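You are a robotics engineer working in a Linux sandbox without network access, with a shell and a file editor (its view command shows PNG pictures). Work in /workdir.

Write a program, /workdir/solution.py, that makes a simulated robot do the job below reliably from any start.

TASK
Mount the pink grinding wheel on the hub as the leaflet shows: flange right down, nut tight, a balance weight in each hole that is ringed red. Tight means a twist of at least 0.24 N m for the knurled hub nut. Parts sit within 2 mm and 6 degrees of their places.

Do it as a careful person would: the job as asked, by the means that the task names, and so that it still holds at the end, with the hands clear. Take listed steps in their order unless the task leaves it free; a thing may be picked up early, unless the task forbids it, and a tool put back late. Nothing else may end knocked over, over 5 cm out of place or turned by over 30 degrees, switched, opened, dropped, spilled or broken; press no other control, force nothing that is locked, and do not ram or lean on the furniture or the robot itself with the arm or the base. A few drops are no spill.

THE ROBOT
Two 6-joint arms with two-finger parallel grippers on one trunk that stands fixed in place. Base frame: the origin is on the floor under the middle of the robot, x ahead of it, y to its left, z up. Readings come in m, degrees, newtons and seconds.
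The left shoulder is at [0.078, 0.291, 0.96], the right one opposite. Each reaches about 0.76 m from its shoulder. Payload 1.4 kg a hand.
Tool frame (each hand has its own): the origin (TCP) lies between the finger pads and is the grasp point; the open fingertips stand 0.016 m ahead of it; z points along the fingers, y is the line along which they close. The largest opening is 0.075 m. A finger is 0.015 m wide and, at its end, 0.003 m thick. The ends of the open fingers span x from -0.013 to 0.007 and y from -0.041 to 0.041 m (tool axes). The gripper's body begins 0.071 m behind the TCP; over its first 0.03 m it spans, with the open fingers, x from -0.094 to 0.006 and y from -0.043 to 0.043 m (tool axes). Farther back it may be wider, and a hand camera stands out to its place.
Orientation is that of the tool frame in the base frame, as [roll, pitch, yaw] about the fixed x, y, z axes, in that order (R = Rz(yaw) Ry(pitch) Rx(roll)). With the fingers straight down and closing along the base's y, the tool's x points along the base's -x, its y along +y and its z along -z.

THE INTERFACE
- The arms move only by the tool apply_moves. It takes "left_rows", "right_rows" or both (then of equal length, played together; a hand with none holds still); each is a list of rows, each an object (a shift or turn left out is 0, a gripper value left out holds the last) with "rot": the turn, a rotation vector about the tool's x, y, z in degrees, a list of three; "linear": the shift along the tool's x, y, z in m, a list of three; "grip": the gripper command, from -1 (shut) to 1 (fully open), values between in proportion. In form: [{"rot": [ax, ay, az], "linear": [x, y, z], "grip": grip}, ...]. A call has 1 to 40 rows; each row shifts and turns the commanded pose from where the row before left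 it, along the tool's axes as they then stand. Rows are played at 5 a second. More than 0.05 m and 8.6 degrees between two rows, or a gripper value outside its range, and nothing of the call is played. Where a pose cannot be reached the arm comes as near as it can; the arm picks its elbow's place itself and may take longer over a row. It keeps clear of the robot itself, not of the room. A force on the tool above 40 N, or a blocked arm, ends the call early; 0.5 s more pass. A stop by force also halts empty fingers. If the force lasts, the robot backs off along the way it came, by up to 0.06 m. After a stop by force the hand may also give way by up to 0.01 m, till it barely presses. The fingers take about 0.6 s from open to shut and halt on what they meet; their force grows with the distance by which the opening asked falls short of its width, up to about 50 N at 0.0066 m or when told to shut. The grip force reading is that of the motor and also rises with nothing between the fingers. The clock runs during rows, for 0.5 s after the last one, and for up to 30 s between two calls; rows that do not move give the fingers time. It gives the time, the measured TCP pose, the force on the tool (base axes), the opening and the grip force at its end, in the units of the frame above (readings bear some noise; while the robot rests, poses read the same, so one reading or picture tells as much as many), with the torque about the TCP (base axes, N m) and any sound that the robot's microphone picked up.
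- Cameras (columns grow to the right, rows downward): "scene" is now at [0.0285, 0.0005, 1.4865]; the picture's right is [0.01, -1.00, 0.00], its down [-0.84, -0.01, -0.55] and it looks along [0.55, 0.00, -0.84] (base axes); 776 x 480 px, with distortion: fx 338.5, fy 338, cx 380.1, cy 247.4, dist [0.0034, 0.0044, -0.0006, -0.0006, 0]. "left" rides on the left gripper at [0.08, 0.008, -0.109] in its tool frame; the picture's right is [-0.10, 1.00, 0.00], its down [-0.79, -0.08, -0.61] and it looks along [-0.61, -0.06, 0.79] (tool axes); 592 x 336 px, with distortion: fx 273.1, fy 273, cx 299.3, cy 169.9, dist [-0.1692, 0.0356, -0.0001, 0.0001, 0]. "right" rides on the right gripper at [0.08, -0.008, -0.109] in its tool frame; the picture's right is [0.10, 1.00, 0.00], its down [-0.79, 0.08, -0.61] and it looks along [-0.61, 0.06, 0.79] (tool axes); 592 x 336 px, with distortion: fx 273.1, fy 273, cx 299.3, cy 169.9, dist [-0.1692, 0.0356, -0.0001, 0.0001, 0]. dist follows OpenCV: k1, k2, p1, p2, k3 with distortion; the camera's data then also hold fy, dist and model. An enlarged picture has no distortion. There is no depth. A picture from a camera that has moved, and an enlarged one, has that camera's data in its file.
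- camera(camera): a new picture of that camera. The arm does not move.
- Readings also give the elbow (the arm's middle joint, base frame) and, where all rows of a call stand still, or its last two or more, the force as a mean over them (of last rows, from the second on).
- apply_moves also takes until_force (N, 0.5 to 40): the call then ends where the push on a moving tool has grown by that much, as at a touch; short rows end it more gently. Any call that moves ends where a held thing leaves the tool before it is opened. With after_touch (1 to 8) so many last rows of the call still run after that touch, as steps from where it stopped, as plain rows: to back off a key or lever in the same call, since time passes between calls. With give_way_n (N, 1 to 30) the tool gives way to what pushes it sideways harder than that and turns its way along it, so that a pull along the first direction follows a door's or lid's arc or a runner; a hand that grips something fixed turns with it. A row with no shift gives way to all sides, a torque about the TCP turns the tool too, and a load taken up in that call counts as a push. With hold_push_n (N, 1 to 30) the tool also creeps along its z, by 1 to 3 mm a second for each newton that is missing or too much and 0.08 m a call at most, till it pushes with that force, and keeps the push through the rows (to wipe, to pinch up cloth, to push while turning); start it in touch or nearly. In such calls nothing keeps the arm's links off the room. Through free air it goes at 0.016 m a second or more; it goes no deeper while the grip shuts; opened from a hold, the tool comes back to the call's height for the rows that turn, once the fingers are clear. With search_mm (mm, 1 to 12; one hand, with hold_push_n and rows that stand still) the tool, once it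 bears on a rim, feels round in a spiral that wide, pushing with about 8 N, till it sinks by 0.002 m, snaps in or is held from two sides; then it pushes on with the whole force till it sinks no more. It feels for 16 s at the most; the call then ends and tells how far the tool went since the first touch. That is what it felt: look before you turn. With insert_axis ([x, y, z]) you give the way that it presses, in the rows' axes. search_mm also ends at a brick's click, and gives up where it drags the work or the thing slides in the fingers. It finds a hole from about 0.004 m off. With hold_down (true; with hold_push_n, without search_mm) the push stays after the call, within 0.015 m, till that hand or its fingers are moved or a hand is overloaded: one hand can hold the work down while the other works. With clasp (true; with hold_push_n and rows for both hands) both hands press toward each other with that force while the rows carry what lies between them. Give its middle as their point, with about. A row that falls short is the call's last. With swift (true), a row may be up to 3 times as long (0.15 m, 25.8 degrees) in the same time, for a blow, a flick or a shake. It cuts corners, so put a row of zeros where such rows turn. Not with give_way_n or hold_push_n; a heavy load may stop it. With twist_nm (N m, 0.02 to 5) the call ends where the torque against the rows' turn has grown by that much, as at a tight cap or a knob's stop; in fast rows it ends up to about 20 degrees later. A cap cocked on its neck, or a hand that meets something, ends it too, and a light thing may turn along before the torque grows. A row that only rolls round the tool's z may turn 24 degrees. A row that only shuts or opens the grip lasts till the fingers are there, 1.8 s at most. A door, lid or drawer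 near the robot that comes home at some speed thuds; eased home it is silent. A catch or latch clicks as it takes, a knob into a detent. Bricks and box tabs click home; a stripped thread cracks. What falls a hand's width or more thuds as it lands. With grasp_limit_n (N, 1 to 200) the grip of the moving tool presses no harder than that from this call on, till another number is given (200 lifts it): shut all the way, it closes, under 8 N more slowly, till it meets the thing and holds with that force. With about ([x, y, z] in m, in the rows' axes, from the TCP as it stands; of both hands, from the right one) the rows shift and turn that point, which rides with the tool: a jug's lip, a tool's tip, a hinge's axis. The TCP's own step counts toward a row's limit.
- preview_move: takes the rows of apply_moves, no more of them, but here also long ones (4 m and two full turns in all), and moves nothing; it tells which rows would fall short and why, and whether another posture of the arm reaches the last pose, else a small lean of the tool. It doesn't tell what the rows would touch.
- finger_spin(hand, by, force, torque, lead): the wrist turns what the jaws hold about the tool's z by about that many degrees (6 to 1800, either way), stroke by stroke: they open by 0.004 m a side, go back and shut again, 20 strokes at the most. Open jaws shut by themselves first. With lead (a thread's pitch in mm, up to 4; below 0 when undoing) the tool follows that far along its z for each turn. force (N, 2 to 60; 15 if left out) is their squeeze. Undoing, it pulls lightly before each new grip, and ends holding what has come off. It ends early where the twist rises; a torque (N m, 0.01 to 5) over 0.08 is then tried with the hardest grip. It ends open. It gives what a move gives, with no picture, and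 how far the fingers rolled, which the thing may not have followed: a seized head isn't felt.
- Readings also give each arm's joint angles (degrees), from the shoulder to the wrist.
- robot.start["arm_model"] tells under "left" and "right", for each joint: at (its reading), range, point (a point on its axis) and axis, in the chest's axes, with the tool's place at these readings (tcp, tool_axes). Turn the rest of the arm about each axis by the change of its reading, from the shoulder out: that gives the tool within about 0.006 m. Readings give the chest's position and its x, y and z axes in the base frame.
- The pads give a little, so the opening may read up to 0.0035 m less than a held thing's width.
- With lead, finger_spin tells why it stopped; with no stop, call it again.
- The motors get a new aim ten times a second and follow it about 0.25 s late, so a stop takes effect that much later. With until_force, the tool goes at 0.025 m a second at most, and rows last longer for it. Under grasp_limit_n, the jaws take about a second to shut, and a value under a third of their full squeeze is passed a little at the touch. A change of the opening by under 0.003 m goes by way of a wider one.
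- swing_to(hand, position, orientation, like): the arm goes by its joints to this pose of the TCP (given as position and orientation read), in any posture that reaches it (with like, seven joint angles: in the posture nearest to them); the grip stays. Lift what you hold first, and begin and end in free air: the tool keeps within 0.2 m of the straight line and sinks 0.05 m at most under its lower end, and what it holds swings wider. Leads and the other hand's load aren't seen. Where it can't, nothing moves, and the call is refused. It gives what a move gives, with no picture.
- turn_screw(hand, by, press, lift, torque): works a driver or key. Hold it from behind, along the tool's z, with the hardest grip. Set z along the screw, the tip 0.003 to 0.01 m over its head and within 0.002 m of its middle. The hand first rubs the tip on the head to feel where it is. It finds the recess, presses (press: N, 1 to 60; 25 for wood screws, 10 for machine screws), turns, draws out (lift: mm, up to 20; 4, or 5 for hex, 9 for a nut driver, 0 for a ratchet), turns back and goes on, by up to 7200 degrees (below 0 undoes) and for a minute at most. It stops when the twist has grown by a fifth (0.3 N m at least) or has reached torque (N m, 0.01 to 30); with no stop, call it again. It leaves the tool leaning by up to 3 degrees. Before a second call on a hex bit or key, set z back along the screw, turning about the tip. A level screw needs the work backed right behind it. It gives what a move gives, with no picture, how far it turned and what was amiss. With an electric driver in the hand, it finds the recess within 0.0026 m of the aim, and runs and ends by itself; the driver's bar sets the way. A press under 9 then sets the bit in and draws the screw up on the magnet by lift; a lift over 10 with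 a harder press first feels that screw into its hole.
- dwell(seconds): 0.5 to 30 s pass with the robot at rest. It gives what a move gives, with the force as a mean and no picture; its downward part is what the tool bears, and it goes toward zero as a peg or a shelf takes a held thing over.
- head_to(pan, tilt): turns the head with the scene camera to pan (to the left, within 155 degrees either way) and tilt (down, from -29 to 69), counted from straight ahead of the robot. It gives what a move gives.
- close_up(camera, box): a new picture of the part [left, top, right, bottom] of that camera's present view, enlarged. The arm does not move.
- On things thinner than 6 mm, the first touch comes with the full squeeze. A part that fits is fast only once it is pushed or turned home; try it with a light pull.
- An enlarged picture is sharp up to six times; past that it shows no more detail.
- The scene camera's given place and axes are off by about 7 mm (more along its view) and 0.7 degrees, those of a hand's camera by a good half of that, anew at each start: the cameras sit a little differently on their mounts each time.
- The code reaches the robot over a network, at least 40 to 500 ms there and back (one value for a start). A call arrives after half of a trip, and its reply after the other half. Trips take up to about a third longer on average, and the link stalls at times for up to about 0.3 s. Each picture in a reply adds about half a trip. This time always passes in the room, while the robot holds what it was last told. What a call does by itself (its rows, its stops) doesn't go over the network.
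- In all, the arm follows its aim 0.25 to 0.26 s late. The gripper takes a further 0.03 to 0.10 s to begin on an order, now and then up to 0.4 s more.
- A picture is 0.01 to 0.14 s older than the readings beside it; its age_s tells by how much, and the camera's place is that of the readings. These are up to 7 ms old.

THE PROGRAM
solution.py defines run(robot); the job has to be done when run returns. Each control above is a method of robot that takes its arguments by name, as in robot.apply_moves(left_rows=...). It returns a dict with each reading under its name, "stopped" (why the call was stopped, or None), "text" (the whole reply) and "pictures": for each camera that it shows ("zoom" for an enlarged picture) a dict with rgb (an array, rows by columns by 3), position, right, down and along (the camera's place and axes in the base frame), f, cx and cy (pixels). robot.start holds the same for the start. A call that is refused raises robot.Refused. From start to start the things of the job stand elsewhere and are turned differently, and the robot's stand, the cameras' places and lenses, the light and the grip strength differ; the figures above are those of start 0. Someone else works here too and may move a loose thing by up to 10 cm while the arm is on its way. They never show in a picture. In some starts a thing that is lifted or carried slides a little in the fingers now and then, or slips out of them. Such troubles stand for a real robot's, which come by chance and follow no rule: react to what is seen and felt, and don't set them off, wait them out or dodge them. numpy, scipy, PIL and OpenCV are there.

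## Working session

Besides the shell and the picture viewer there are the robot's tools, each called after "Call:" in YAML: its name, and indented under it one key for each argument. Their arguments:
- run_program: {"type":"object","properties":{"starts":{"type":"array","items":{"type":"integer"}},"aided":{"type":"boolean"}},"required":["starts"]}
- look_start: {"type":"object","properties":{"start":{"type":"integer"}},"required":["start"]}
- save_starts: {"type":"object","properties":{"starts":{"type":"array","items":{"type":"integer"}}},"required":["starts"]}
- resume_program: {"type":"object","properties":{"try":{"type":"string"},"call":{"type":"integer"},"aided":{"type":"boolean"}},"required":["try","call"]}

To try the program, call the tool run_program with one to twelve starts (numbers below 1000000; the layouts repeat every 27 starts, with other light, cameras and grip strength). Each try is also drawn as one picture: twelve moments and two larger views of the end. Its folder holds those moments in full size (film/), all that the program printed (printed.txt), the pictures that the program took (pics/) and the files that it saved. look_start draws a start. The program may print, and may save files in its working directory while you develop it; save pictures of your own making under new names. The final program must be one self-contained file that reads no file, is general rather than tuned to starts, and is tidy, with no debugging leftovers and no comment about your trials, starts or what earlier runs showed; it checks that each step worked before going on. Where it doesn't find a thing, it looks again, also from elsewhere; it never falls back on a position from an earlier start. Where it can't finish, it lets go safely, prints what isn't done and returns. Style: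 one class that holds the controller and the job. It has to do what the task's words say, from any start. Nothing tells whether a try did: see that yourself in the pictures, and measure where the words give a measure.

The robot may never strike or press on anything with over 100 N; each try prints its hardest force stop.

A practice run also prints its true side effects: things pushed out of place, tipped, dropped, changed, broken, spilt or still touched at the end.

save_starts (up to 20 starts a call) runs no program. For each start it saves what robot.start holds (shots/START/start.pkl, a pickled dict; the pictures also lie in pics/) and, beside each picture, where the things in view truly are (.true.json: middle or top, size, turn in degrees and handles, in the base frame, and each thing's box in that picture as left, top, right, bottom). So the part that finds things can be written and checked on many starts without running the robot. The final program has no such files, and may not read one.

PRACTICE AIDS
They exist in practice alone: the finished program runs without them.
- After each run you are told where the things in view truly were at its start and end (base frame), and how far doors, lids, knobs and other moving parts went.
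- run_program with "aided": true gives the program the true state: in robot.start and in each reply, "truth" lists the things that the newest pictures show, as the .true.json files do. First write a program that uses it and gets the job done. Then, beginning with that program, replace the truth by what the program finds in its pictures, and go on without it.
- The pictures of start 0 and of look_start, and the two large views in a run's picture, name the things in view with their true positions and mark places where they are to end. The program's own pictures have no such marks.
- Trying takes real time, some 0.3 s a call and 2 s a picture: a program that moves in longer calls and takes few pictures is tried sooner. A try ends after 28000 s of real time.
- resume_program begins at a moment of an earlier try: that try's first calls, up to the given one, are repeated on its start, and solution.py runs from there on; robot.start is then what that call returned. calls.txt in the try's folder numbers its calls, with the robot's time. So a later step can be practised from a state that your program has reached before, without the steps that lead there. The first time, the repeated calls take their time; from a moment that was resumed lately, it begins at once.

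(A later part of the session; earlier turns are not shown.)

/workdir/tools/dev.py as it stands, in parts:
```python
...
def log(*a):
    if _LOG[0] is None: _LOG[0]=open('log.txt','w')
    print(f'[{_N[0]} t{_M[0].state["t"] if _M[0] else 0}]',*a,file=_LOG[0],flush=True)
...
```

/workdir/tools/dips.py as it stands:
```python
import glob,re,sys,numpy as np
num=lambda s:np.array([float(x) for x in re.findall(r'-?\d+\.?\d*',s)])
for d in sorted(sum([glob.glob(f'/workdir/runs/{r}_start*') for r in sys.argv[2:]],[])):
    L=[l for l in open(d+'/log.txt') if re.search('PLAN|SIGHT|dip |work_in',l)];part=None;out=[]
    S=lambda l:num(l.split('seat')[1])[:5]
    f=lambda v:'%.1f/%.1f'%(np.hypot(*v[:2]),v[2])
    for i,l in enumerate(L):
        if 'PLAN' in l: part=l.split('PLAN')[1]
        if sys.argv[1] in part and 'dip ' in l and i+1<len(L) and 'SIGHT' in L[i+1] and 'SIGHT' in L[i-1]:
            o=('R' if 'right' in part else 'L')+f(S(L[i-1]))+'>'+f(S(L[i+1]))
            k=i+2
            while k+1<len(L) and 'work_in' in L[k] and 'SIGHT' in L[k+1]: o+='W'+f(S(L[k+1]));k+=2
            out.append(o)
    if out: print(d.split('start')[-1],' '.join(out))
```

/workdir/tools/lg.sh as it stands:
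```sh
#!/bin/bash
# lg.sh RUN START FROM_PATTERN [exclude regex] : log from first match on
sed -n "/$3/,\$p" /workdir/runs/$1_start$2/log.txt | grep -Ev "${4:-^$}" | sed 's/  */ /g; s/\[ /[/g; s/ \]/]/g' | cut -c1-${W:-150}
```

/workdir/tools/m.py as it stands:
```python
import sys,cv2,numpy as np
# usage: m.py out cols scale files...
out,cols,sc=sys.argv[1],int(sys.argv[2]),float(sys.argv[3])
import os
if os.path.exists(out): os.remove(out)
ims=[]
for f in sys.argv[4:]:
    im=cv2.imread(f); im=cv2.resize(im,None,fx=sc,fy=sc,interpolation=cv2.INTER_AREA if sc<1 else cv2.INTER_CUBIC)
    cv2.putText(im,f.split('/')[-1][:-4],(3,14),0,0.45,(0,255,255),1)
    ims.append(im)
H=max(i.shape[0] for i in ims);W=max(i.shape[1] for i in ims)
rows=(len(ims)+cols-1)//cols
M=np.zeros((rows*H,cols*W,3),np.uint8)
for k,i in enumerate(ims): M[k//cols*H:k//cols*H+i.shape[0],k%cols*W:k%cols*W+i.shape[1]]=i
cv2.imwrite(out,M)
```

```bash
cd /workdir; cat src/b_vision.py; ls runs/042_start53 | head -50
```

```text
# ---------------------------------------------------------------- pictures
# A view is a picture's dict with 'pose' (right, down, along, position) added.

RED, BLUE, YELLOW, WOOD = (1, -2, 1), (-1, 0, 1), (-1, 3, -2), (-1, 3.5, -2)    # see tint


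def as_view(picture, frame=np.eye(4)):
    pose = np.eye(4)
    pose[:3] = np.transpose([picture[key] for key in ('right', 'down', 'along', 'position')])
    return dict(picture, pose=inv(frame) @ pose)


def project(view, points):
    local = (points - view['pose'][:3, 3]) @ view['pose'][:3, :3]
    flat = local[..., :2] / np.maximum(local[..., 2:], 0.01)
    k1, k2 = view.get('dist', (0, 0))[:2]
    r2 = (flat ** 2).sum(-1, keepdims=True)
    return flat * (1 + k1 * r2 + k2 * r2 ** 2) * view['f'] + (view['cx'], view['cy'])


def on_level(view, pixels, height):
    """Where the rays through pixels of an undistorted view meet a level plane."""
    flat = (np.asarray(pixels, float) - (view['cx'], view['cy'])) / view['f']
    rays = np.concatenate([flat, np.ones_like(flat[..., :1])], -1) @ view['pose'][:3, :3].T
    return view['pose'][:3, 3] + rays * (height - view['pose'][2, 3]) / rays[..., 2:]


def sample(image, pixels):
    grid = pixels.reshape(len(pixels), -1, 2).astype(np.float32)
    values = cv2.remap(image, grid[..., 0], grid[..., 1], cv2.INTER_LINEAR,
                       borderMode=cv2.BORDER_REPLICATE)
    return values.reshape(pixels.shape[:-1] + image.shape[2:])


def visible(view, points, bodies):
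    """Which points neither the fingers nor any (shape, pose) of bodies hide."""
    rays = view['pose'][:3, 3] - points
    rays /= norm(rays, axis=1, keepdims=True)
    probes = points[:, None] + rays[:, None] * np.geomspace(0.0005, 0.13, 44)[:, None]
    hidden = np.zeros(len(points), bool)
    for body, pose in bodies:
        local = carry(inv(pose), probes) * 1000
        radius = np.hypot(local[..., 0], local[..., 1])
        for bore, profile in body['solids']:
            outer, heights = np.transpose(profile)
            inside = radius < np.interp(local[..., 2], heights, outer, 0, 0) - 0.03
            hidden |= (inside & (radius >= bore)).any(1)
    if 'fingers' in view:
        hidden |= sample(view['fingers'], project(view, points)) > 0
    return ~hidden


def outline(view, body, pose, others=()):
    """Points on a shape's visible edges, their pixels and the edges' normals there."""
    eye = carry(inv(pose), view['pose'][:3, 3]) * 1000
    density = view['f'] / norm(eye) / 5
    points, tangents, lines = [], [], list(body['lines'])
    for r, z, x, y in body['rings']:
        a = np.linspace(0, 2 * np.pi, int(np.clip(2 * np.pi * r * density, 10, 140)), False)
        points.append(np.c_[x + r * np.cos(a), y + r * np.sin(a), z + 0 * a])
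        tangents.append(np.c_[-np.sin(a), np.cos(a), 0 * a])
    for r, low, high in body['sides']:
        for side in (-1, 1):
            a = np.arctan2(eye[1], eye[0]) + side * np.arccos(r / max(r, norm(eye[:2])))
            lines.append([(r * np.cos(a), r * np.sin(a), z) for z in (low, high)])
    for corners in map(np.array, lines):
        for a, b in zip(corners, corners[1:]):
            count = int(np.clip(norm(b - a) * density, 2, 30))
            points.append(np.linspace(a, b, count + 2)[1:-1])
            tangents.append(np.tile((b - a) / norm(b - a), (count, 1)))
    points = carry(pose, np.vstack(points) / 1000)
    shown = visible(view, points, [(body, pose), *others])
    points, tangents = points[shown], np.vstack(tangents)[shown] @ pose[:3, :3].T
    pixels = project(view, points)
    normals = (project(view, points + 1e-5 * tangents) - pixels)[:, ::-1] * (1, -1)
    return points, pixels, normals / (norm(normals, axis=1, keepdims=True) + 1e-12)


def toned(rgb):
    return cv2.GaussianBlur(16 * np.sqrt(rgb.astype(np.float32) + 8), (0, 0), 0.7)


def edge_offsets(view, pixels, normals, reach):
    """Distance along each normal to the likeliest edge, and that edge's weight."""
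    if 'toned' not in view:
        view['toned'] = toned(view['rgb'])
    steps = np.arange(-reach - 1, reach + 1.1, 0.5)
    across = pixels[:, None] + normals[:, None] * steps[:, None]
    along = (normals[:, ::-1] * (1, -1))[:, None]
    colour = sum(sample(view['toned'], across + along * d) for d in (-2, 0, 2)) / 3
    slope = norm(colour[:, 2:] - colour[:, :-2], axis=2)
    before, here, after, steps = slope[:, :-2], slope[:, 1:-1], slope[:, 2:], steps[2:-2]
    peaks = (here > before) & (here >= after) & (here > 2.5)
    best = (peaks * np.sqrt(here) * np.exp(-(steps / reach) ** 2)).argmax(1)
    at = np.arange(len(pixels)), best
    fine = 0.25 * (before - after)[at] / np.minimum((before + after - 2 * here)[at], -1e-6)
    return np.where(peaks[at], steps[best] + fine, 0), peaks[at] * np.minimum(here[at] / 10, 1)


def edge_equations(view, body, pose, others, reach):
    points, pixels, normals = outline(view, body, pose, others)
    height, width = view['rgb'].shape[:2]
    inside = ((pixels > 2) & (pixels < (width - 3, height - 3))).all(1)
    points, pixels, normals = points[inside], pixels[inside], normals[inside]
    if not len(points):
        return np.zeros((0, 6)), np.zeros(0), np.zeros(0)
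    pull = np.stack([((project(view, points + step) - pixels) * normals).sum(1) * 1e6
                     for step in np.eye(3) * 1e-6], 1)
    return (np.c_[pull, np.cross(points - pose[:3, 3], pull)],
            *edge_offsets(view, pixels, normals, reach))


def refine(views, body, pose, expected, prior, others=(), reaches=(9, 7, 5, 4, 3, 2.5, 2.5)):
    """Fits a shape to the edges near it: pose, share of matched edge, information."""
    for reach in reaches:
        parts = [edge_equations(view, body, pose, others, reach) for view in views]
        rows, offsets, weights = map(np.concatenate, zip(*parts))
        step = np.zeros(6)
        for spread in reach * np.array([0.5, 0.5, 0.25, 0.25, 0.25]):
            trust = weights / (1 + ((offsets - rows @ step) / spread) ** 2) ** 2 / spread
            information = rows.T @ (rows * trust[:, None])
            step = np.linalg.solve(information + prior,
                                   rows.T @ (trust * offsets) + prior @ gap(pose, expected))
        pose = moved(pose, step)
    matched = np.sqrt(weights) @ (np.abs(offsets - rows @ step) < 0.9)
    return pose, matched / (len(weights) + 10), information


def edge_maps(view):
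    """At half size, how clearly an edge faces each of twelve directions."""
    if 'edges' not in view:
        image = toned(cv2.resize(view['rgb'], None, fx=0.5, fy=0.5, interpolation=cv2.INTER_AREA))
        dx, dy = cv2.Sobel(image, -1, 1, 0) / 8, cv2.Sobel(image, -1, 0, 1) / 8
        power = (dx ** 2 + dy ** 2).sum(2) + 1e-6
        shares = [((dx * np.cos(a) + dy * np.sin(a)) ** 2).sum(2) / power
                  for a in np.arange(12, dtype=np.float32) * np.float32(np.pi / 12)]
        view['edges'] = [cv2.GaussianBlur(share ** 4 * power / (power + 12), (0, 0), 1)
                         for share in shares]
    return view['edges']


def slide(view, body, pose, span, others=()):
    """Best matches of a shape shifted across and along the view by up to span."""
    eye, axes = view['pose'][:3, 3], view['pose'][:3, :3]
    depth = (pose[:3, 3] - eye) @ axes[:, 2]
    half = int(np.clip(span * view['f'] / depth / 2, 2, 110))
    maps = [np.pad(edges, half, constant_values=0.15) for edges in edge_maps(view)]
    size, found = np.array(view['edges'][0].shape[::-1]), []
    count = min(int(span / depth / 0.03), 4)
    for scale in 1 + 0.03 * np.arange(-count, count + 1):
        trial = shift(*(pose[:3, 3] - eye) * (scale - 1)) @ pose
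        points, pixels, normals = outline(view, body, trial, others)
        cells = np.round(pixels / 2 - 0.25).astype(int)
        inside = ((cells >= 0) & (cells < size)).all(1)
        if inside.sum() < 8:
            continue
        bins = np.round(np.arctan2(normals[:, 1], normals[:, 0]) / np.pi * 12).astype(int) % 12
        score = sum(maps[k][v:v + 2 * half + 1, u:u + 2 * half + 1]
                    for (u, v), k in zip(cells[inside], bins[inside])) / inside.sum()
        v, u = np.unravel_index(score.argmax(), score.shape)
        metres = 2 * (points[inside].mean(0) - eye) @ axes[:, 2] / view['f']
        found.append((score.max(), shift(*axes[:, :2] @ (u - half, v - half) * metres) @ trial))
    return found


def locate(views, body, guesses, span, prior, others=()):
    """Searches around each guess, then refines the best matches; as refine."""
    found = [(score, pose, guess) for guess in guesses
             for score, pose in slide(views[0], body, guess, span, others)]
    found = sorted(found, key=lambda match: -match[0])[:3] or [(0, guesses[0], guesses[0])]
    return max((refine(views, body, pose, guess, prior, others) for _, pose, guess in found),
               key=lambda fit: fit[1])


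def tint(view, mix, blur=1.0):
    """A mix of the logarithms of red, green and blue, counted from the picture's median."""
    smooth = cv2.GaussianBlur(view['rgb'].astype(np.float32), (0, 0), blur)
    values = np.log(smooth + 10) @ np.float32(mix)
    return values - np.median(values)


def patch(view, pixels):
    """Mask of the convex patch around pixels."""
    mask = np.zeros(view['rgb'].shape[:2], np.uint8)
    cv2.fillConvexPoly(mask, cv2.convexHull(np.int32(pixels)), 1)
    return cv2.dilate(mask, np.ones((7, 7), np.uint8)) > 0


def spots(values, size, count):
    """Pixels of the strongest blobs of about that radius."""
    score = cv2.GaussianBlur(values, (0, 0), size / 2) - cv2.GaussianBlur(values, (0, 0), size * 1.5)
    for _ in range(count):
        _, strength, _, pixel = cv2.minMaxLoc(score)
        if strength > 0.04:
            yield pixel
        cv2.circle(score, pixel, int(2 * size), 0, -1)


def regions(mask, least):
    """Outlines of a mask's regions that are wider than least (holes filled), largest first."""
    def outlines(image):
        return cv2.findContours(image, cv2.RETR_EXTERNAL, cv2.CHAIN_APPROX_NONE)[0]

    filled = cv2.fillPoly(np.uint8(mask), outlines(np.uint8(mask)), 1)
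    wide = cv2.morphologyEx(filled, cv2.MORPH_OPEN, np.ones((least, least)))
    return [line[:, 0] for line in sorted(outlines(wide), key=cv2.contourArea, reverse=True)]


def redness(view, pose, points):
    """Mean redness over each group of points, given in millimetres in a part's frame."""
    return sample(tint(view, RED), project(view, carry(pose, np.array(points) / 1000))).mean(-1)


def face_mark(view, body, pose, degrees=None):
    """The pose turned about its axis so that the shape's red mark lies on the one seen."""
    x, z, pitch = body['mark']
    spins = turn('z', np.arange(0, 360, degrees or pitch))
    marks = carry(spins, [(x + d, 0, z) for d in (-1, 0, 1)])
    return pose @ spins[redness(view, pose, marks).argmax()]
calls.txt
cp0013_wheel.pkl
cp0169_wheel.pkl
cp0352_wheel.pkl
cp0723_flange.pkl
cp0793_nut.pkl
cp0846_nut.pkl
cp1036_first.pkl
cp1127_second.pkl
cp1137_second.pkl
cp1333_second.pkl
cp1724_second.pkl
cp1986_second.pkl
cp2341_second.pkl
cp2546_second.pkl
cp2604_second.pkl
cp2829_second.pkl
film
film.png
fit0006_hub.jpg
fit0007_hub.jpg
fit0008_wheel.jpg
fit0009_wheel.jpg
fit0010_flange.jpg
fit0011_nut.jpg
fit0012_weight.jpg
fit0013_weight.jpg
fit0016_x.jpg
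fit0017_hub.jpg
fit0018_hub.jpg
fit0020_hub.jpg
fit0021_hub.jpg
fit0025_x.jpg
fit0026_hub.jpg
fit0027_hub.jpg
fit0029_hub.jpg
fit0030_hub.jpg
fit0034_wheel.jpg
fit0045_hub.jpg
fit0046_wheel.jpg
fit0047_hub.jpg
fit0048_wheel.jpg
fit0050_hub.jpg
fit0051_wheel.jpg
fit0053_hub.jpg
fit0054_wheel.jpg
fit0056_hub.jpg
fit0057_wheel.jpg
fit0058_hub.jpg
fit0059_wheel.jpg
```

```bash
cd /workdir; cp runs/042_start53/cp0013_wheel.pkl data/cp/s53_13.pkl; cp runs/042_start53/cp1127_second.pkl data/cp/s53_1127.pkl; cp runs/042_start53/cp1137_second.pkl data/cp/s53_1137.pkl; cp runs/042_start53/cp1036_first.pkl data/cp/s53_1036.pkl; ls runs/042_start30/cp* runs/042_start29/cp* runs/042_start51/cp*; W=170 tools/lg.sh 042 53 PLACE 'tap|follow' | head -70
```

```text
runs/042_start29/cp0013_wheel.pkl
runs/042_start29/cp0090_flange.pkl
runs/042_start29/cp0127_flange.pkl
runs/042_start29/cp0216_nut.pkl
runs/042_start29/cp0276_nut.pkl
runs/042_start29/cp0564_first.pkl
runs/042_start29/cp0806_first.pkl
runs/042_start29/cp1066_first.pkl
runs/042_start29/cp1138_second.pkl
runs/042_start30/cp0012_wheel.pkl
runs/042_start30/cp0114_wheel.pkl
runs/042_start30/cp0141_wheel.pkl
runs/042_start30/cp0172_wheel.pkl
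runs/042_start30/cp0225_wheel.pkl
runs/042_start30/cp0254_wheel.pkl
runs/042_start30/cp0285_wheel.pkl
runs/042_start30/cp0313_wheel.pkl
runs/042_start51/cp0012_wheel.pkl
runs/042_start51/cp0052_wheel.pkl
runs/042_start51/cp0106_flange.pkl
runs/042_start51/cp0136_flange.pkl
runs/042_start51/cp0169_flange.pkl
runs/042_start51/cp0233_nut.pkl
runs/042_start51/cp0306_nut.pkl
runs/042_start51/cp0798_first.pkl
runs/042_start51/cp0920_second.pkl
[41 t68.9] PLACE ['left']
[45 t81.3] fit hub q 0.78 d [-0.2 -0.1 1.6 -0.2 -0.9 0.5] at [567.1 110.3 735.6] tilt 0.0
[46 t81.3] fit wheel q 0.85 d [-9. -1.8 5.5 -0. -1.4 -0.1] at [562.3 108.7 890.9] tilt 3.5
[47 t81.3] fit hub q 0.79 d [-0. -0.1 0.1 -0. -0. 0.] at [567.3 110.3 734.] tilt 0.9
[48 t81.3] fit wheel q 0.84 d [-1. -0.2 1.1 -0.1 0.1 -0.] at [561.4 108.5 891.9] tilt 3.5
[48 t81.3] SIGHT from seat [-7.1 -1.6 88.] axis [0.7 -2.9] yaw 111.9
[50 t84.5] fit hub q 0.70 d [-0.3 -0.8 0.3 0. -0. -0.2] at [567. 109.6 734.2] tilt 1.0
[51 t84.5] fit wheel q 0.86 d [0.6 -0.1 0.2 -0. 0.1 -0.] at [566.6 109. 861.5] tilt 4.1
[51 t84.5] SIGHT from seat [-1.9 -1.1 57.6] axis [1.8 -2.8] yaw 112.0
[53 t87.1] fit hub q 0.71 d [0. 0.1 -0. -0.1 -0. -0.] at [567.4 110.5 733.9] tilt 0.9
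[54 t87.1] fit wheel q 0.86 d [-0.1 0.2 0.1 -0. 0. -0.] at [569.7 109.8 861.4] tilt 4.1
[54 t87.1] SIGHT from seat [1.2 -0.4 57.5] axis [1.7 -2.9] yaw 112.8
[54 t87.1] settle 8 calls, left [-0.5 0.4 1.3 -0.2 -0.4 -0.3]
[55 t90.3] dip 0.012 got [0.03 1.06 0.01 0. 0.02 -0.] lead [-0.07 2. 0.05 0.35 0.61 0.11]
[56 t90.3] fit hub q 0.68 d [-0.3 0.1 -0.7 0. 0.2 0.1] at [567. 110.4 733.2] tilt 1.1
[57 t90.3] fit wheel q 0.86 d [0.2 -0.2 -0.2 0. 0.1 0.] at [567.7 109.7 853.3] tilt 4.8
[57 t90.3] SIGHT from seat [-0.8 -0.4 49.4] axis [2.7 -2.9] yaw 112.7
[58 t90.3] fit hub q 0.69 d [-0. 0. 0.2 -0. -0. -0.1] at [567.3 110.4 734.1] tilt 1.0
[59 t90.3] fit wheel q 0.86 d [0.1 0.1 -0. -0. -0. -0.] at [567.8 109.7 853.1] tilt 4.8
[59 t90.3] SIGHT from seat [-0.7 -0.4 49.2] axis [2.7 -2.9] yaw 112.9
[61 t93.7] fit hub q 0.69 d [-0.2 -0.3 0.5 -0.1 -0.1 -0.1] at [567.2 110.1 734.4] tilt 0.8
[62 t93.7] fit wheel q 0.84 d [0.9 0.1 -0.1 -0.1 -0.2 -0.] at [569.7 110.2 825.] tilt 4.2
[62 t93.7] SIGHT from seat [1.1 0. 21.1] axis [1.9 -2.9] yaw 113.0
[62 t93.7] settle 5 calls, left [-0.1 0. -2.1 -0.2 -0.6 -0.5]
[63 t96.6] dip 0.012 got [-0.03 0.49 -0.05 -1.25 -0. -0.34] lead [0.02 2.67 -0.04 1.27 0.16 0.4]
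[64 t96.6] fit hub q 0.70 d [-0.6 -0.4 -1.2 0. 0.2 0.] at [566.8 110. 732.7] tilt 1.2
[65 t96.6] fit wheel q 0.84 d [0.2 -0.1 0. 0. 0.1 0.] at [569.5 110.2 825.1] tilt 3.8
[65 t96.6] SIGHT from seat [1. 0. 21.2] axis [1.3 -2.8] yaw 113.0
[66 t103.9] work_in (2.5,) got [0.04 0.38 -0.43 -0.65 0.38 -0.88] lead [-0.04 0.46 0.83 2.13 -0.81 1.68]
[67 t103.9] fit hub q 0.70 d [-0.2 0. 1. -0.1 -0. -0.1] at [567.1 110.4 734.9] tilt 0.9
[68 t103.9] fit wheel q 0.85 d [0. -0. -0.1 -0. -0. -0.] at [569.7 110.1 824.9] tilt 3.5
[68 t103.9] SIGHT from seat [1.2 -0. 21.] axis [1.3 -2.5] yaw 112.8
[70 t106.5] fit hub q 0.69 d [1.2 -0.2 0.8 -0.1 -0.3 -0.] at [568.5 110.2 734.7] tilt 0.7
[71 t106.5] fit wheel q 0.85 d [-0.3 0.1 -0. -0.1 -0. -0.] at [566.4 109.9 828.1] tilt 4.1
[71 t106.5] SIGHT from seat [-2.2 -0.2 24.2] axis [2.2 -2.4] yaw 112.9
[73 t108.9] fit hub q 0.70 d [-0.5 -0.8 -0.2 0. -0. 0.] at [566.9 109.6 733.7] tilt 0.9
[74 t108.9] fit wheel q 0.84 d [0.2 -0. -0. 0.1 -0.1 0.] at [569.8 110.1 825.1] tilt 4.5
[74 t108.9] SIGHT from seat [1.3 -0.1 21.2] axis [1.6 -3.5] yaw 112.2
[76 t111.5] fit hub q 0.69 d [0.2 1.1 -0.2 -0. 0. 0.1] at [567.6 111.4 733.8] tilt 1.0
[77 t111.5] fit wheel q 0.84 d [-0. 0. 0.1 -0. -0. -0.] at [569.8 110. 825.4] tilt 4.5
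[77 t111.5] SIGHT from seat [1.3 -0.1 21.5] axis [1.4 -3.6] yaw 112.2
[79 t114.1] fit hub q 0.71 d [0.1 -0.1 0.2 0.1 0. -0.1] at [567.4 110.3 734.2] tilt 1.0
[80 t114.1] fit wheel q 0.84 d [0. -0. -0.1 0.1 0.1 0.] at [569.9 110. 825.1] tilt 4.4
[80 t114.1] SIGHT from seat [1.3 -0.2 21.2] axis [1.5 -3.5] yaw 112.3
[80 t114.1] settle 11 calls, left [-0. 0.2 -2.2 -0.8 -0.2 0.3]
[81 t117.5] dip 0.012 got [-0.06 0.3 -0.02 -0.29 -0.02 -0.31] lead [0.1 3.36 0.12 0.21 -0.01 0.29]
[82 t117.5] fit hub q 0.70 d [-0.9 -0.7 -1.5 -0.1 0.2 -0.] at [566.4 109.6 732.4] tilt 1.1
[83 t117.5] fit wheel q 0.84 d [-0. -0.1 -0.1 0. 0. 0.] at [569.9 110. 825.] tilt 4.5
[83 t117.5] SIGHT from seat [1.4 -0.1 21.1] axis [1.6 -3.5] yaw 112.3
[84 t124.7] work_in (2.5,) got [-0.04 0.56 -0.67 -0.81 0.58 -1.08] lead [0.04 0.27 1.07 2.22 -1.1 1.88]
[85 t124.7] fit hub q 0.71 d [-0.5 -0.4 1.2 0. 0. -0.] at [566.9 110. 735.1] tilt 1.0
[86 t124.7] fit wheel q 0.83 d [-0.1 -0.1 0.2 0.1 0. 0.] at [569.9 109.7 824.9] tilt 4.2
[86 t124.7] SIGHT from seat [1.4 -0.4 21.] axis [1.7 -3.1] yaw 111.8
[88 t127.3] fit hub q 0.72 d [1.3 1.3 -0.1 0.4 0.1 0.2] at [568.7 111.7 733.8] tilt 1.2
[89 t127.3] fit wheel q 0.86 d [-0.1 -0.4 -0.1 0.2 0.3 0.] at [569.8 109.5 837.6] tilt 4.0
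[89 t127.3] SIGHT from seat [1.3 -0.6 33.7] axis [1.5 -3.] yaw 111.7
[91 t130.0] fit hub q 0.71 d [-0.1 -1.1 0.2 -0.4 -0.3 -0.2] at [567.2 109.3 734.2] tilt 0.7
[92 t130.0] fit wheel q 0.84 d [-0.1 0.4 0.2 -0.3 -0.3 -0.] at [569.2 110. 825.1] tilt 4.6
[92 t130.0] SIGHT from seat [0.7 -0.2 21.1] axis [2.3 -3.] yaw 112.5
[94 t131.9] fit hub q 0.70 d [-0. -0.2 0.1 0. -0.1 0.] at [567.3 110.2 734.] tilt 0.9
[95 t131.9] fit wheel q 0.84 d [0. 0.1 -0.1 0. -0. 0.] at [569.5 110. 825.] tilt 4.6
[95 t131.9] SIGHT from seat [1. -0.1 21.1] axis [2.3 -3.1] yaw 112.4
[97 t133.9] fit hub q 0.71 d [0.4 1.1 -0. -0.1 0. 0.] at [567.7 111.4 733.9] tilt 1.0
[98 t133.9] fit wheel q 0.85 d [-0. -0. 0. -0.1 -0. -0.] at [569.6 110. 825.1] tilt 4.5
[98 t133.9] SIGHT from seat [1. -0.1 21.2] axis [2.1 -3.1] yaw 112.5
[100 t135.9] fit hub q 0.70 d [-0.3 -0.8 -0.1 0. 0. -0.1] at [567.1 109.6 733.8] tilt 1.0
[101 t135.9] fit wheel q 0.84 d [0.1 0. -0. -0. 0. -0.] at [569.6 110. 825.1] tilt 4.4
[101 t135.9] SIGHT from seat [1.1 -0.2 21.2] axis [1.8 -3.2] yaw 112.5
[103 t137.9] fit hub q 0.71 d [-0.1 -0.2 0.1 -0. 0. 0.] at [567.3 110.2 734.] tilt 1.0
[104 t137.9] fit wheel q 0.84 d [-0. 0. 0.1 0. 0. 0.] at [569.6 109.9 825.2] tilt 4.4
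```

```bash
cd /workdir; python3 - <<'E'
import glob,re,numpy as np
num=lambda s:np.array([float(x) for x in re.findall(r'-?\d+\.?\d*',s)])
for d in sorted(glob.glob('runs/03[689]_start*')+glob.glob('runs/042_start*')):
    try: L=open(d+'/log.txt').read().split('\n')
    except: continue
    i=[k for k,l in enumerate(L) if 'PLACE' in l]
    if not i: continue
    hub=[l for l in L if 'fit hub' in l][0].split('at')[1]
    wh=[l for l in L if 'fit wheel' in l][:2]
    tot=np.zeros(3);first=None
    for l in L[i[0]+1:]:
        if 'RELEASE' in l or 'PROBLEM' in l: break
        if 'fit wheel' in l:
            v=num(l.split(' d ')[1])[:3];tot+=v
            if first is None: first=v
    ins=[l.split('INSPECT')[1] for l in L if 'INSPECT wheel' in l][1:2]
    print(d[5:],'first',first,'tot',tot.round(1),'hub z',num(hub)[2],ins)
E
python3 tools/dips.py wheel 036 038 039 042 | cut -c1-260
```

```text
036_start0 first [-0.1  2.6 -2.5] tot [-0.3  2.3 -1.8] hub z 743.8 [' wheel q 0.84 aside -0.0 height 0.3 tilt 0.9 yaw 0.0']
036_start1 first [-2.6 -0.4  0.9] tot [-1.9 -0.4  1.1] hub z 736.2 [' wheel q 0.85 aside 0.2 height 0.4 tilt 0.2 yaw -0.0']
036_start10 first [2.9 4.1 0.7] tot [3.1 4.  1.1] hub z 733.3 [' wheel q 0.83 aside -0.1 height 0.2 tilt 0.6 yaw 0.0']
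036_start11 first [-2.   1.6  0.1] tot [ 8.4 -0.1 -0.9] hub z 705.3 [' wheel q 0.79 aside -0.0 height 0.3 tilt 0.1 yaw 0.0']
036_start13 first [ 1.5  1.9 -1.6] tot [ 1.6  1.5 -1. ] hub z 725.5 [' wheel q 0.87 aside -0.0 height 0.5 tilt 0.7 yaw -0.0']
036_start14 first [ 0.1  1.1 -1.6] tot [-0.3  1.3 -1.3] hub z 771.2 [' wheel q 0.78 aside 0.4 height 0.6 tilt 0.8 yaw -0.0']
036_start3 first [0.4 2.9 0.1] tot [ 1.7  3.3 -1.6] hub z 723.9 [' wheel q 0.85 aside -0.2 height 0.5 tilt 1.1 yaw -0.0']
036_start5 first [ 2.4  2.1 -1.9] tot [ 2.2  1.7 -1.3] hub z 708.4 [' wheel q 0.86 aside 0.1 height 0.7 tilt 0.8 yaw -0.0']
038_start12 first [ 6.2 -3.3 -1.3] tot [11.  -1.9 -2.3] hub z 737.7 [' wheel q 0.81 aside 0.1 height 0.3 tilt 0.6 yaw -0.0']
038_start15 first [ 1.  -0.2  0.7] tot [ 2.5  0.2 -0.4] hub z 760.7 [' wheel q 0.87 aside 0.0 height 0.6 tilt 0.3 yaw -0.0']
038_start17 first [-1.5 -0.1  0.4] tot [-0.3 -0.4  0.8] hub z 730.8 [' wheel q 0.82 aside 0.1 height 0.5 tilt 0.9 yaw -0.0']
038_start19 first [ 5.4 -5.   0. ] tot [ 5.1 -4.9  0.8] hub z 712.2 [' wheel q 0.84 aside 0.3 height 0.7 tilt 0.5 yaw 0.0']
038_start2 first [ 1.5 -0.1 -0.4] tot [ 1.1  0.1 -0.4] hub z 694.0 [' wheel q 0.86 aside 0.1 height 0.0 tilt 0.5 yaw -0.0']
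038_start21 first [-1.7 -2.  -0.3] tot [-1.5 -2.4 -0.1] hub z 765.0 [' wheel q 0.86 aside 0.0 height 0.2 tilt 0.5 yaw -0.0']
038_start23 first [-2.8  2.1  0.9] tot [-2.4  1.9  1. ] hub z 754.1 [' wheel q 0.87 aside 0.1 height 0.5 tilt 0.5 yaw -0.0']
038_start4 first [ 0.6 -0.1 -1.8] tot [ 0.7 -0.3 -1.3] hub z 718.5 [' wheel q 0.76 aside 0.2 height 0.8 tilt 1.0 yaw 0.0']
038_start6 first [-0.9  2.  -1.3] tot [ 0.1  1.6 -2.1] hub z 750.8 [' wheel q 0.81 aside -0.1 height 0.5 tilt 0.4 yaw 0.0']
038_start7 first [ 2.1  2.2 -1.3] tot [ 2.1  1.7 -0.9] hub z 727.8 [' wheel q 0.81 aside 0.1 height 0.2 tilt 0.7 yaw 0.0']
038_start8 first [ 1.2  4.1 -1.3] tot [ 1.8  3.9 -1.5] hub z 706.8 [' wheel q 0.84 aside 0.1 height 0.2 tilt 0.7 yaw 0.0']
038_start9 first [ 0.9 -1.  -1.1] tot [ 0.9 -1.5 -1.2] hub z 743.4 [' wheel q 0.78 aside -0.0 height 0.1 tilt 0.7 yaw 0.0']
042_start29 first [ 2.   0.3 -0.9] tot [ 1.5  0.8 -0.7] hub z 730.6 [' wheel q 0.82 aside 0.0 height 0.4 tilt 0.6 yaw -0.0']
042_start30 first [ 1.6  1.4 -0.7] tot [ 1.8  0.9 -1. ] hub z 736.1 [' wheel q 0.84 aside -0.1 height 6.5 tilt 5.4 yaw -0.0']
042_start31 first [ 2.6  1.9 -1.1] tot [ 2.9  1.3 -0.9] hub z 758.6 [' wheel q 0.79 aside 0.2 height 0.6 tilt 1.6 yaw -0.1']
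042_start35 first [ 5.6 -9.6 -1.5] tot [ 5.2 -9.7 -1.2] hub z 759.6 [' wheel q 0.81 aside 0.0 height 0.3 tilt 0.5 yaw 0.0']
042_start39 first [-2.  -0.4 -0.2] tot [-0.5 -1.3 -0.5] hub z 691.4 [' wheel q 0.82 aside 0.0 height 0.2 tilt 0.2 yaw -0.0']
042_start44 first [ 0.4 -1.  -0.9] tot [ 0.6 -1.4 -0.6] hub z 753.5 [' wheel q 0.82 aside -0.0 height 0.3 tilt 0.4 yaw 0.0']
042_start47 first [-1.  -4.2 -1.5] tot [-1.  -4.8 -1.3] hub z 738.8 [' wheel q 0.84 aside 0.1 height -0.0 tilt 0.2 yaw 0.0']
042_start48 first [ 2.2  3.2 -0.5] tot [ 1.9  2.8 -0.3] hub z 728.9 [' wheel q 0.18 aside 0.4 height -24.7 tilt 16.8 yaw -0.7']
042_start49 first [ 0.  -0.1 -0.8] tot [ 0.6 -0.4 -0.9] hub z 744.9 [' wheel q 0.85 aside -0.1 height 0.6 tilt 0.5 yaw 0.0']
042_start51 first [ 0.2 -0.  -0.8] tot [-0.9 -0.3 -0. ] hub z 741.5 [' wheel q 0.18 aside -2.6 height -18.5 tilt 6.1 yaw 0.2']
042_start52 first [ 0.8  2.9 -1.2] tot [ 0.8  2.6 -0.7] hub z 736.2 [' wheel q 0.86 aside 0.0 height -0.1 tilt 0.6 yaw 0.0']
042_start53 first [-9.  -1.8  5.5] tot [-7.7 -2.   6.4] hub z 739.1 [' wheel q 0.74 aside -0.9 height 8.2 tilt 7.7 yaw 0.2']
0 L0.2/58.6>2.4/47.2 L1.6/20.1>0.1/13.1W0.6/11.5W0.5/3.1
1 L0.7/59.9>2.9/48.0 L0.1/17.9>0.9/14.5W1.0/5.6
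10 L1.7/57.9>1.2/48.2 L0.6/19.2>0.9/13.7W0.6/4.0
11 L1.4/57.4>7.3/43.0 L1.5/18.8>0.2/13.9W0.4/4.3
13 L0.6/60.5>3.8/48.8 L1.2/20.3>1.3/13.7W0.6/8.7
14 L1.7/60.1>3.4/45.7 L1.5/19.2>0.7/12.8W1.0/3.5
3 L1.0/60.3>4.7/48.0 L1.4/18.1>0.6/12.8W1.4/10.8W2.1/1.6
5 L0.9/57.7>2.3/45.9 L0.5/18.1>1.1/13.9W1.2/11.1W1.0/11.1W0.5/6.1
12 L1.3/59.6>3.2/48.8 L0.9/19.9>1.1/13.8W0.5/12.1W0.2/5.1
15 L1.1/58.7>4.1/47.8 L1.3/18.9>0.4/14.0W0.7/4.9
17 L0.5/59.1>3.6/44.9 L1.8/19.3>0.4/12.2W0.9/4.0
19 L1.0/58.1>3.0/46.7 L1.5/19.2>0.6/14.0W0.1/3.9
2 L1.7/60.5>0.4/50.7 L0.3/18.7>1.1/14.1W0.6/7.6
21 L2.3/57.1>3.2/47.1 L1.3/19.0>0.7/13.6W0.1/4.5
23 L1.4/59.6>2.1/48.3 L1.1/18.1>0.6/13.4W0.4/4.8
4 L2.5/57.4>1.2/48.4 L1.3/19.4>0.8/12.6
6 L1.6/59.4>4.0/45.2 L1.1/18.3>0.6/12.7W1.2/0.8
7 L1.8/60.8>0.9/50.1 L1.1/19.2>0.6/13.6W0.5/3.3
8 L2.0/58.1>0.6/48.4 L0.5/17.9>0.8/13.4W0.7/4.9
9 L0.1/58.4>2.2/48.9 L1.0/19.9>1.0/12.9W0.4/1.9
29 L1.8/60.9>2.7/48.1 L1.3/20.0>0.6/13.6W0.9/5.3
30 L0.9/59.5>4.1/47.9 L0.2/16.6>1.5/14.5W3.9/14.8 L2.8/19.6>0.4/13.4W1.3/4.8 R0.8/60.0>1.6/51.3 R0.8/19.3>0.4/14.4W0.4/5.2 R1.6/61.1>2.3/46.2 R0.7/19.1>0.3/14.0W0.4/4.0
31 L0.7/57.9>3.2/41.1 L1.7/19.1>0.5/13.4W0.9/5.6
35 L0.8/61.2>1.3/51.6 L1.3/19.2>0.4/13.3W0.8/5.4
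39 L1.6/59.6>1.5/48.8 L1.2/19.5>0.8/13.9W0.4/2.9
44 L2.3/59.9>2.3/48.7 L1.6/19.8>0.4/13.8W0.5/5.6
47 L0.3/60.1>2.7/47.8 L1.2/18.3>0.4/13.0W0.7/1.3
48 L1.1/57.3>2.2/49.2 L1.4/20.1>1.1/12.5W0.4/1.7
49 L1.2/59.3>2.1/49.5 L0.9/17.5>0.6/13.6W0.9/5.2
51 L1.1/59.7>2.6/47.5 L0.9/18.7>0.8/13.1W0.1/2.0
52 L1.3/59.3>2.4/50.0 L1.4/18.9>0.3/12.8W0.0/2.4
53 L1.3/57.5>0.9/49.4 L1.1/21.1>1.0/21.2W1.2/21.0 L1.3/21.2>1.4/21.1W1.5/21.0 L1.5/21.2>1.5/21.1W1.4/21.1 L1.4/21.1>1.3/21.0W1.2/21.0 L1.3/21.3>1.3/21.2W1.5/21.0 L1.4/59.7>1.8/50.5 L1.2/21.3>1.2/21.1W3.6/17.6 L1.2/21.1>1.1/21.2W0.6/20.8 L1.3/21.0>1.0/21.1W1.2/
```

```bash
cd /workdir; python3 tools/m.py /tmp/a.png 2 1 runs/042_start53/fit0064_hub.jpg runs/042_start53/fit0065_wheel.jpg runs/042_start53/fit0006_hub.jpg runs/042_start53/fit0007_hub.jpg; head -20 runs/042_start53/log.txt | cut -c1-170
```

```text
[0 t0.0] SURVEY []
[1 t4.0]     follow l 1 [50. -5. 85. 80. -1. -0.] err [-0.25 -0.01 -0.04  0.06 -0.91 -0.05] bias [ 0.1  0.   0.  -0.   0.   0. ] lag [0.6 1.2 1.  1.2 1.3 1.1]
[2 t8.5]     follow r 1 [-50.  -5.  86.  80.  -0.   0.] err [ 0.23 -0.41  0.64  0.08 -0.39  0.02] bias [-0.1  0.2 -0.3 -0.   0.2 -0. ] lag [0.6 1.  0.7 1.2 1.1 1.1]
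[6 t9.9]   fit hub q 0.20 d [-35.7 -50.4 -10.9   1.3  -1.6  -2.2] at [416.7 222.2 739.1] tilt 2.0
[7 t9.9]   fit hub q 0.74 d [19.9  4.2 -9.7  0.4 -0.3  0.2] at [564.1 109.7 740.3] tilt 0.5
[8 t9.9]   fit wheel q 0.22 d [-11.8  -5.4 -27.3  -5.2  -7.4   0.1] at [556.7 104.7 804.2] tilt 8.2
[8 t9.9] INSPECT wheel q 0.25 aside -0.1 height -20.0 tilt 2.8 yaw -0.0
[9 t9.9]   fit wheel q 0.87 d [ -4.9 -22.1   6.6  -0.5   0.  170.6] at [422.7 243.5 814.5] tilt 90.3
[9 t9.9]   fit wheel q 0.22 d [ 22.8 -26.5 -11.8   0.8  -0.1  -0.7] at [450.4 239.1 730.1] tilt 0.8
[10 t9.9]   fit flange q 0.76 d [28.4 -6.   4.   0.1 -0.9 35.8] at [620.6 -14.6 737.9] tilt 0.9
[11 t9.9]   fit nut q 0.69 d [-2.7 -0.   1.6 -0.1  0.3  0.1] at [434.5  44.  735.6] tilt 0.3
[12 t9.9]   fit weight q 0.68 d [ 1.2 -0.9 -0.3  0.1 -0.1 -0. ] at [471.4 -35.8 733.7] tilt 0.2
[12 t9.9]   fit weight q 0.38 d [ 4.3 -3.   0.1  0.  -0.2  6. ] at [460.5 -37.9 740. ] tilt 89.8
[13 t9.9]   fit weight q 0.74 d [ 0.5 -0.4  0.3  0.5 -0.4 -0.2] at [ 418.5 -101.5  734.2] tilt 0.6
[13 t9.9]   fit weight q 0.34 d [ 3.5  0.3 -0.3  0.   0.2 -9. ] at [ 407.5 -100.8  739.6] tilt 90.2
[13 t9.9] CALIBRATE ['left']
[14 t15.2]   grip (0.075,) 0.0748 0.1
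[15 t20.2]     follow l 1 [-26.  36.  64.  62. -10. -30.] err [-0.4  -0.36  0.48  0.08 -0.21 -0.1 ] bias [ 0.3  0.2 -0.1 -0.   0.1  0.1] lag [0.4 1.4 1.2 1.3 1.2 1.1]
[16 t20.2]   fit x q 0.72 d [-8.  -1.2  6.3 -0.2  0.   0.1] at [470.3 100.1 950.1] tilt 160.1
[17 t20.2]   fit hub q 0.77 d [ -76.2 -100.2  -35.9  -13.1   10.6   -4.6] at [558.2  97.3 736.7] tilt 0.6
```

View /tmp/a.png

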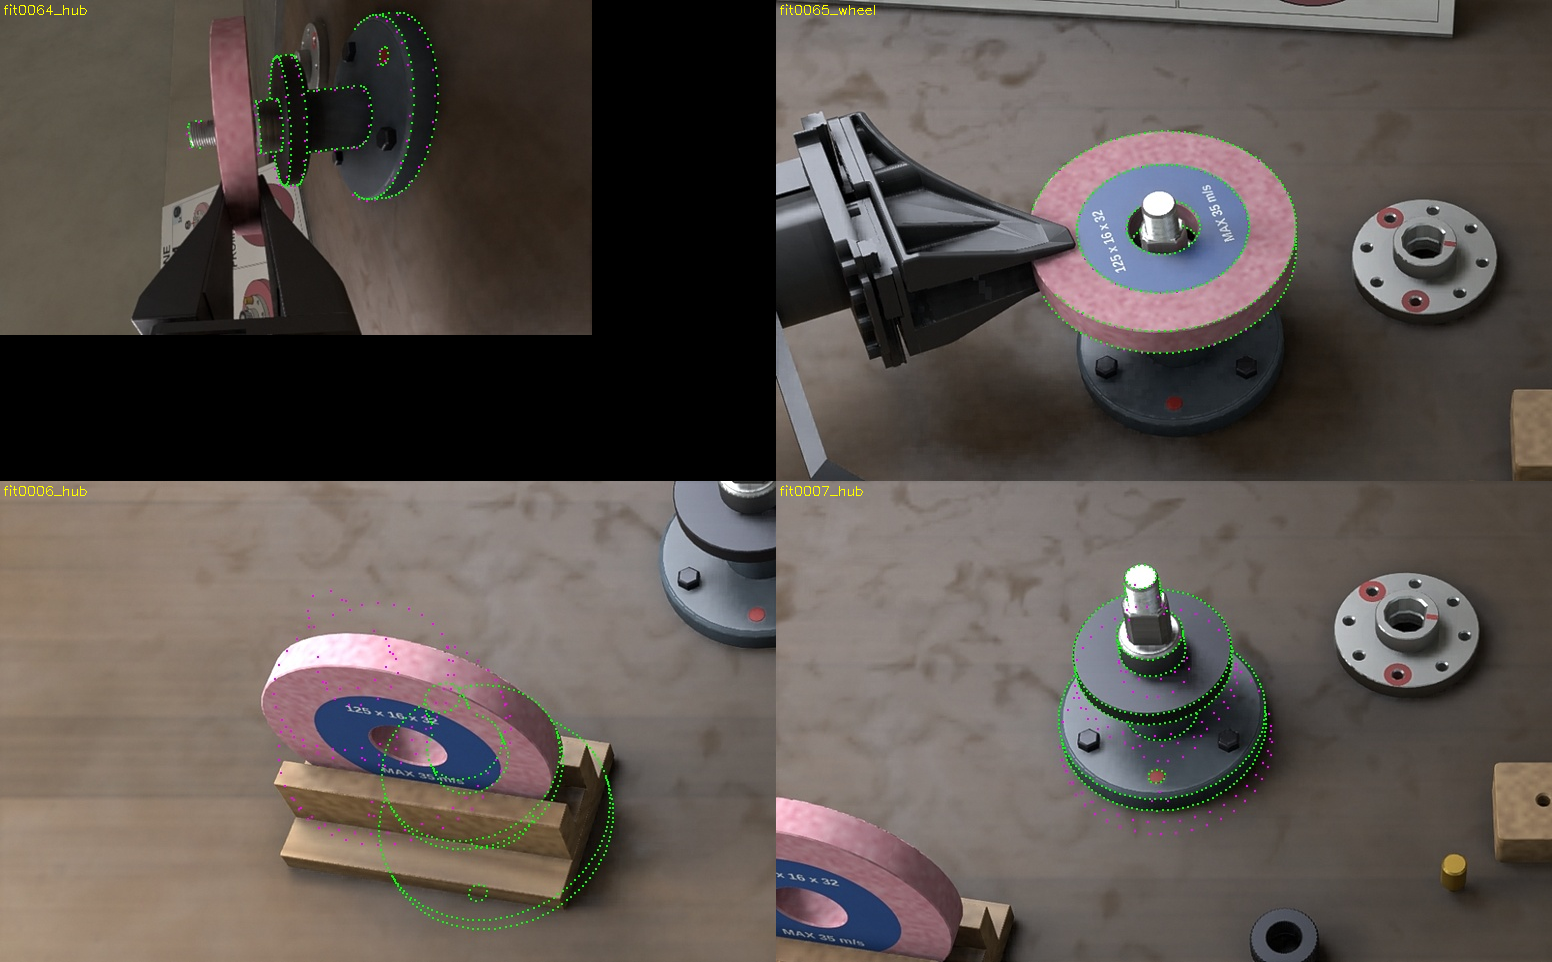

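```bash
cd /workdir; cat tools/lib.py; ls runs/042_start53/pics | head -12; cat runs/042_start53/pics/$(ls runs/042_start53/pics | grep json | sed -n 6p); ls data/over data/fits | head -40; ls runs/038_start4/pics | head -5; ls runs/036_start1/pics | head -3; df -h . | tail -1
```

```text
import glob,pickle,sys
exec(''.join(open(f).read() for f in sorted(glob.glob('/workdir/src/*.py'))))
np.set_printoptions(precision=2,suppress=True,linewidth=170)
def mkview(p,frame=np.eye(4)):
    v=dict(p);T=np.eye(4);T[:3]=np.c_[p['right'],p['down'],p['along'],p['position']];v['pose']=frame@T;return v
def overlay(view,items,sc=2):
    im=cv2.resize(view['rgb'][...,::-1],None,fx=sc,fy=sc,interpolation=cv2.INTER_CUBIC)
    for body,pose,others,col in items:
        for u,v in outline(view,body,pose,others)[1]:
            if abs(u)<1e4 and abs(v)<1e4: cv2.circle(im,(int((u+.5)*sc),int((v+.5)*sc)),1,col,-1)
    return im
def load(path):
    m=WheelMounter.__new__(WheelMounter);m.__dict__=pickle.load(open(path,'rb'));return m
000_left.json
000_left.png
000_right.json
000_right.png
000_scene.json
000_scene.png
005_scene.json
005_scene.png
006_zoom.json
006_zoom.png
007_zoom.json
007_zoom.png
{"position": [0.0309, -0.0001, 1.489], "right": [-0.0007, -1.0, 0.0], "down": [-0.8184, 0.0006, -0.5747], "along": [0.5747, -0.0004, -0.8184], "f": 1803.6, "cx": 979.9, "cy": 92.8, "age_s": 0.022}data/fits:
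032
fit0183_x.pkl
fit0184_nut.pkl
fit0185_x.pkl
fit0186_nut.pkl
fit0188_x.pkl
fit0189_nut.pkl
fit0191_x.pkl
fit0192_nut.pkl
fit0194_x.pkl
fit0195_nut.pkl
fit0197_x.pkl
fit0198_nut.pkl
fit0200_x.pkl
fit0201_nut.pkl
fit0215_nut.pkl
fit0229_nut.pkl
fit0237_nut.pkl
fit0245_nut.pkl

data/over:
1.pkl
12.pkl
2.pkl
20.pkl
21.pkl
23.pkl
3.pkl
4.pkl
5.pkl
6.pkl
8.pkl
9.pkl
000_left.json
000_left.png
000_right.json
000_right.png
000_scene.json
000_left.json
000_left.png
000_right.json
/dev/vda        252G  6.9G   75G   9% /
```

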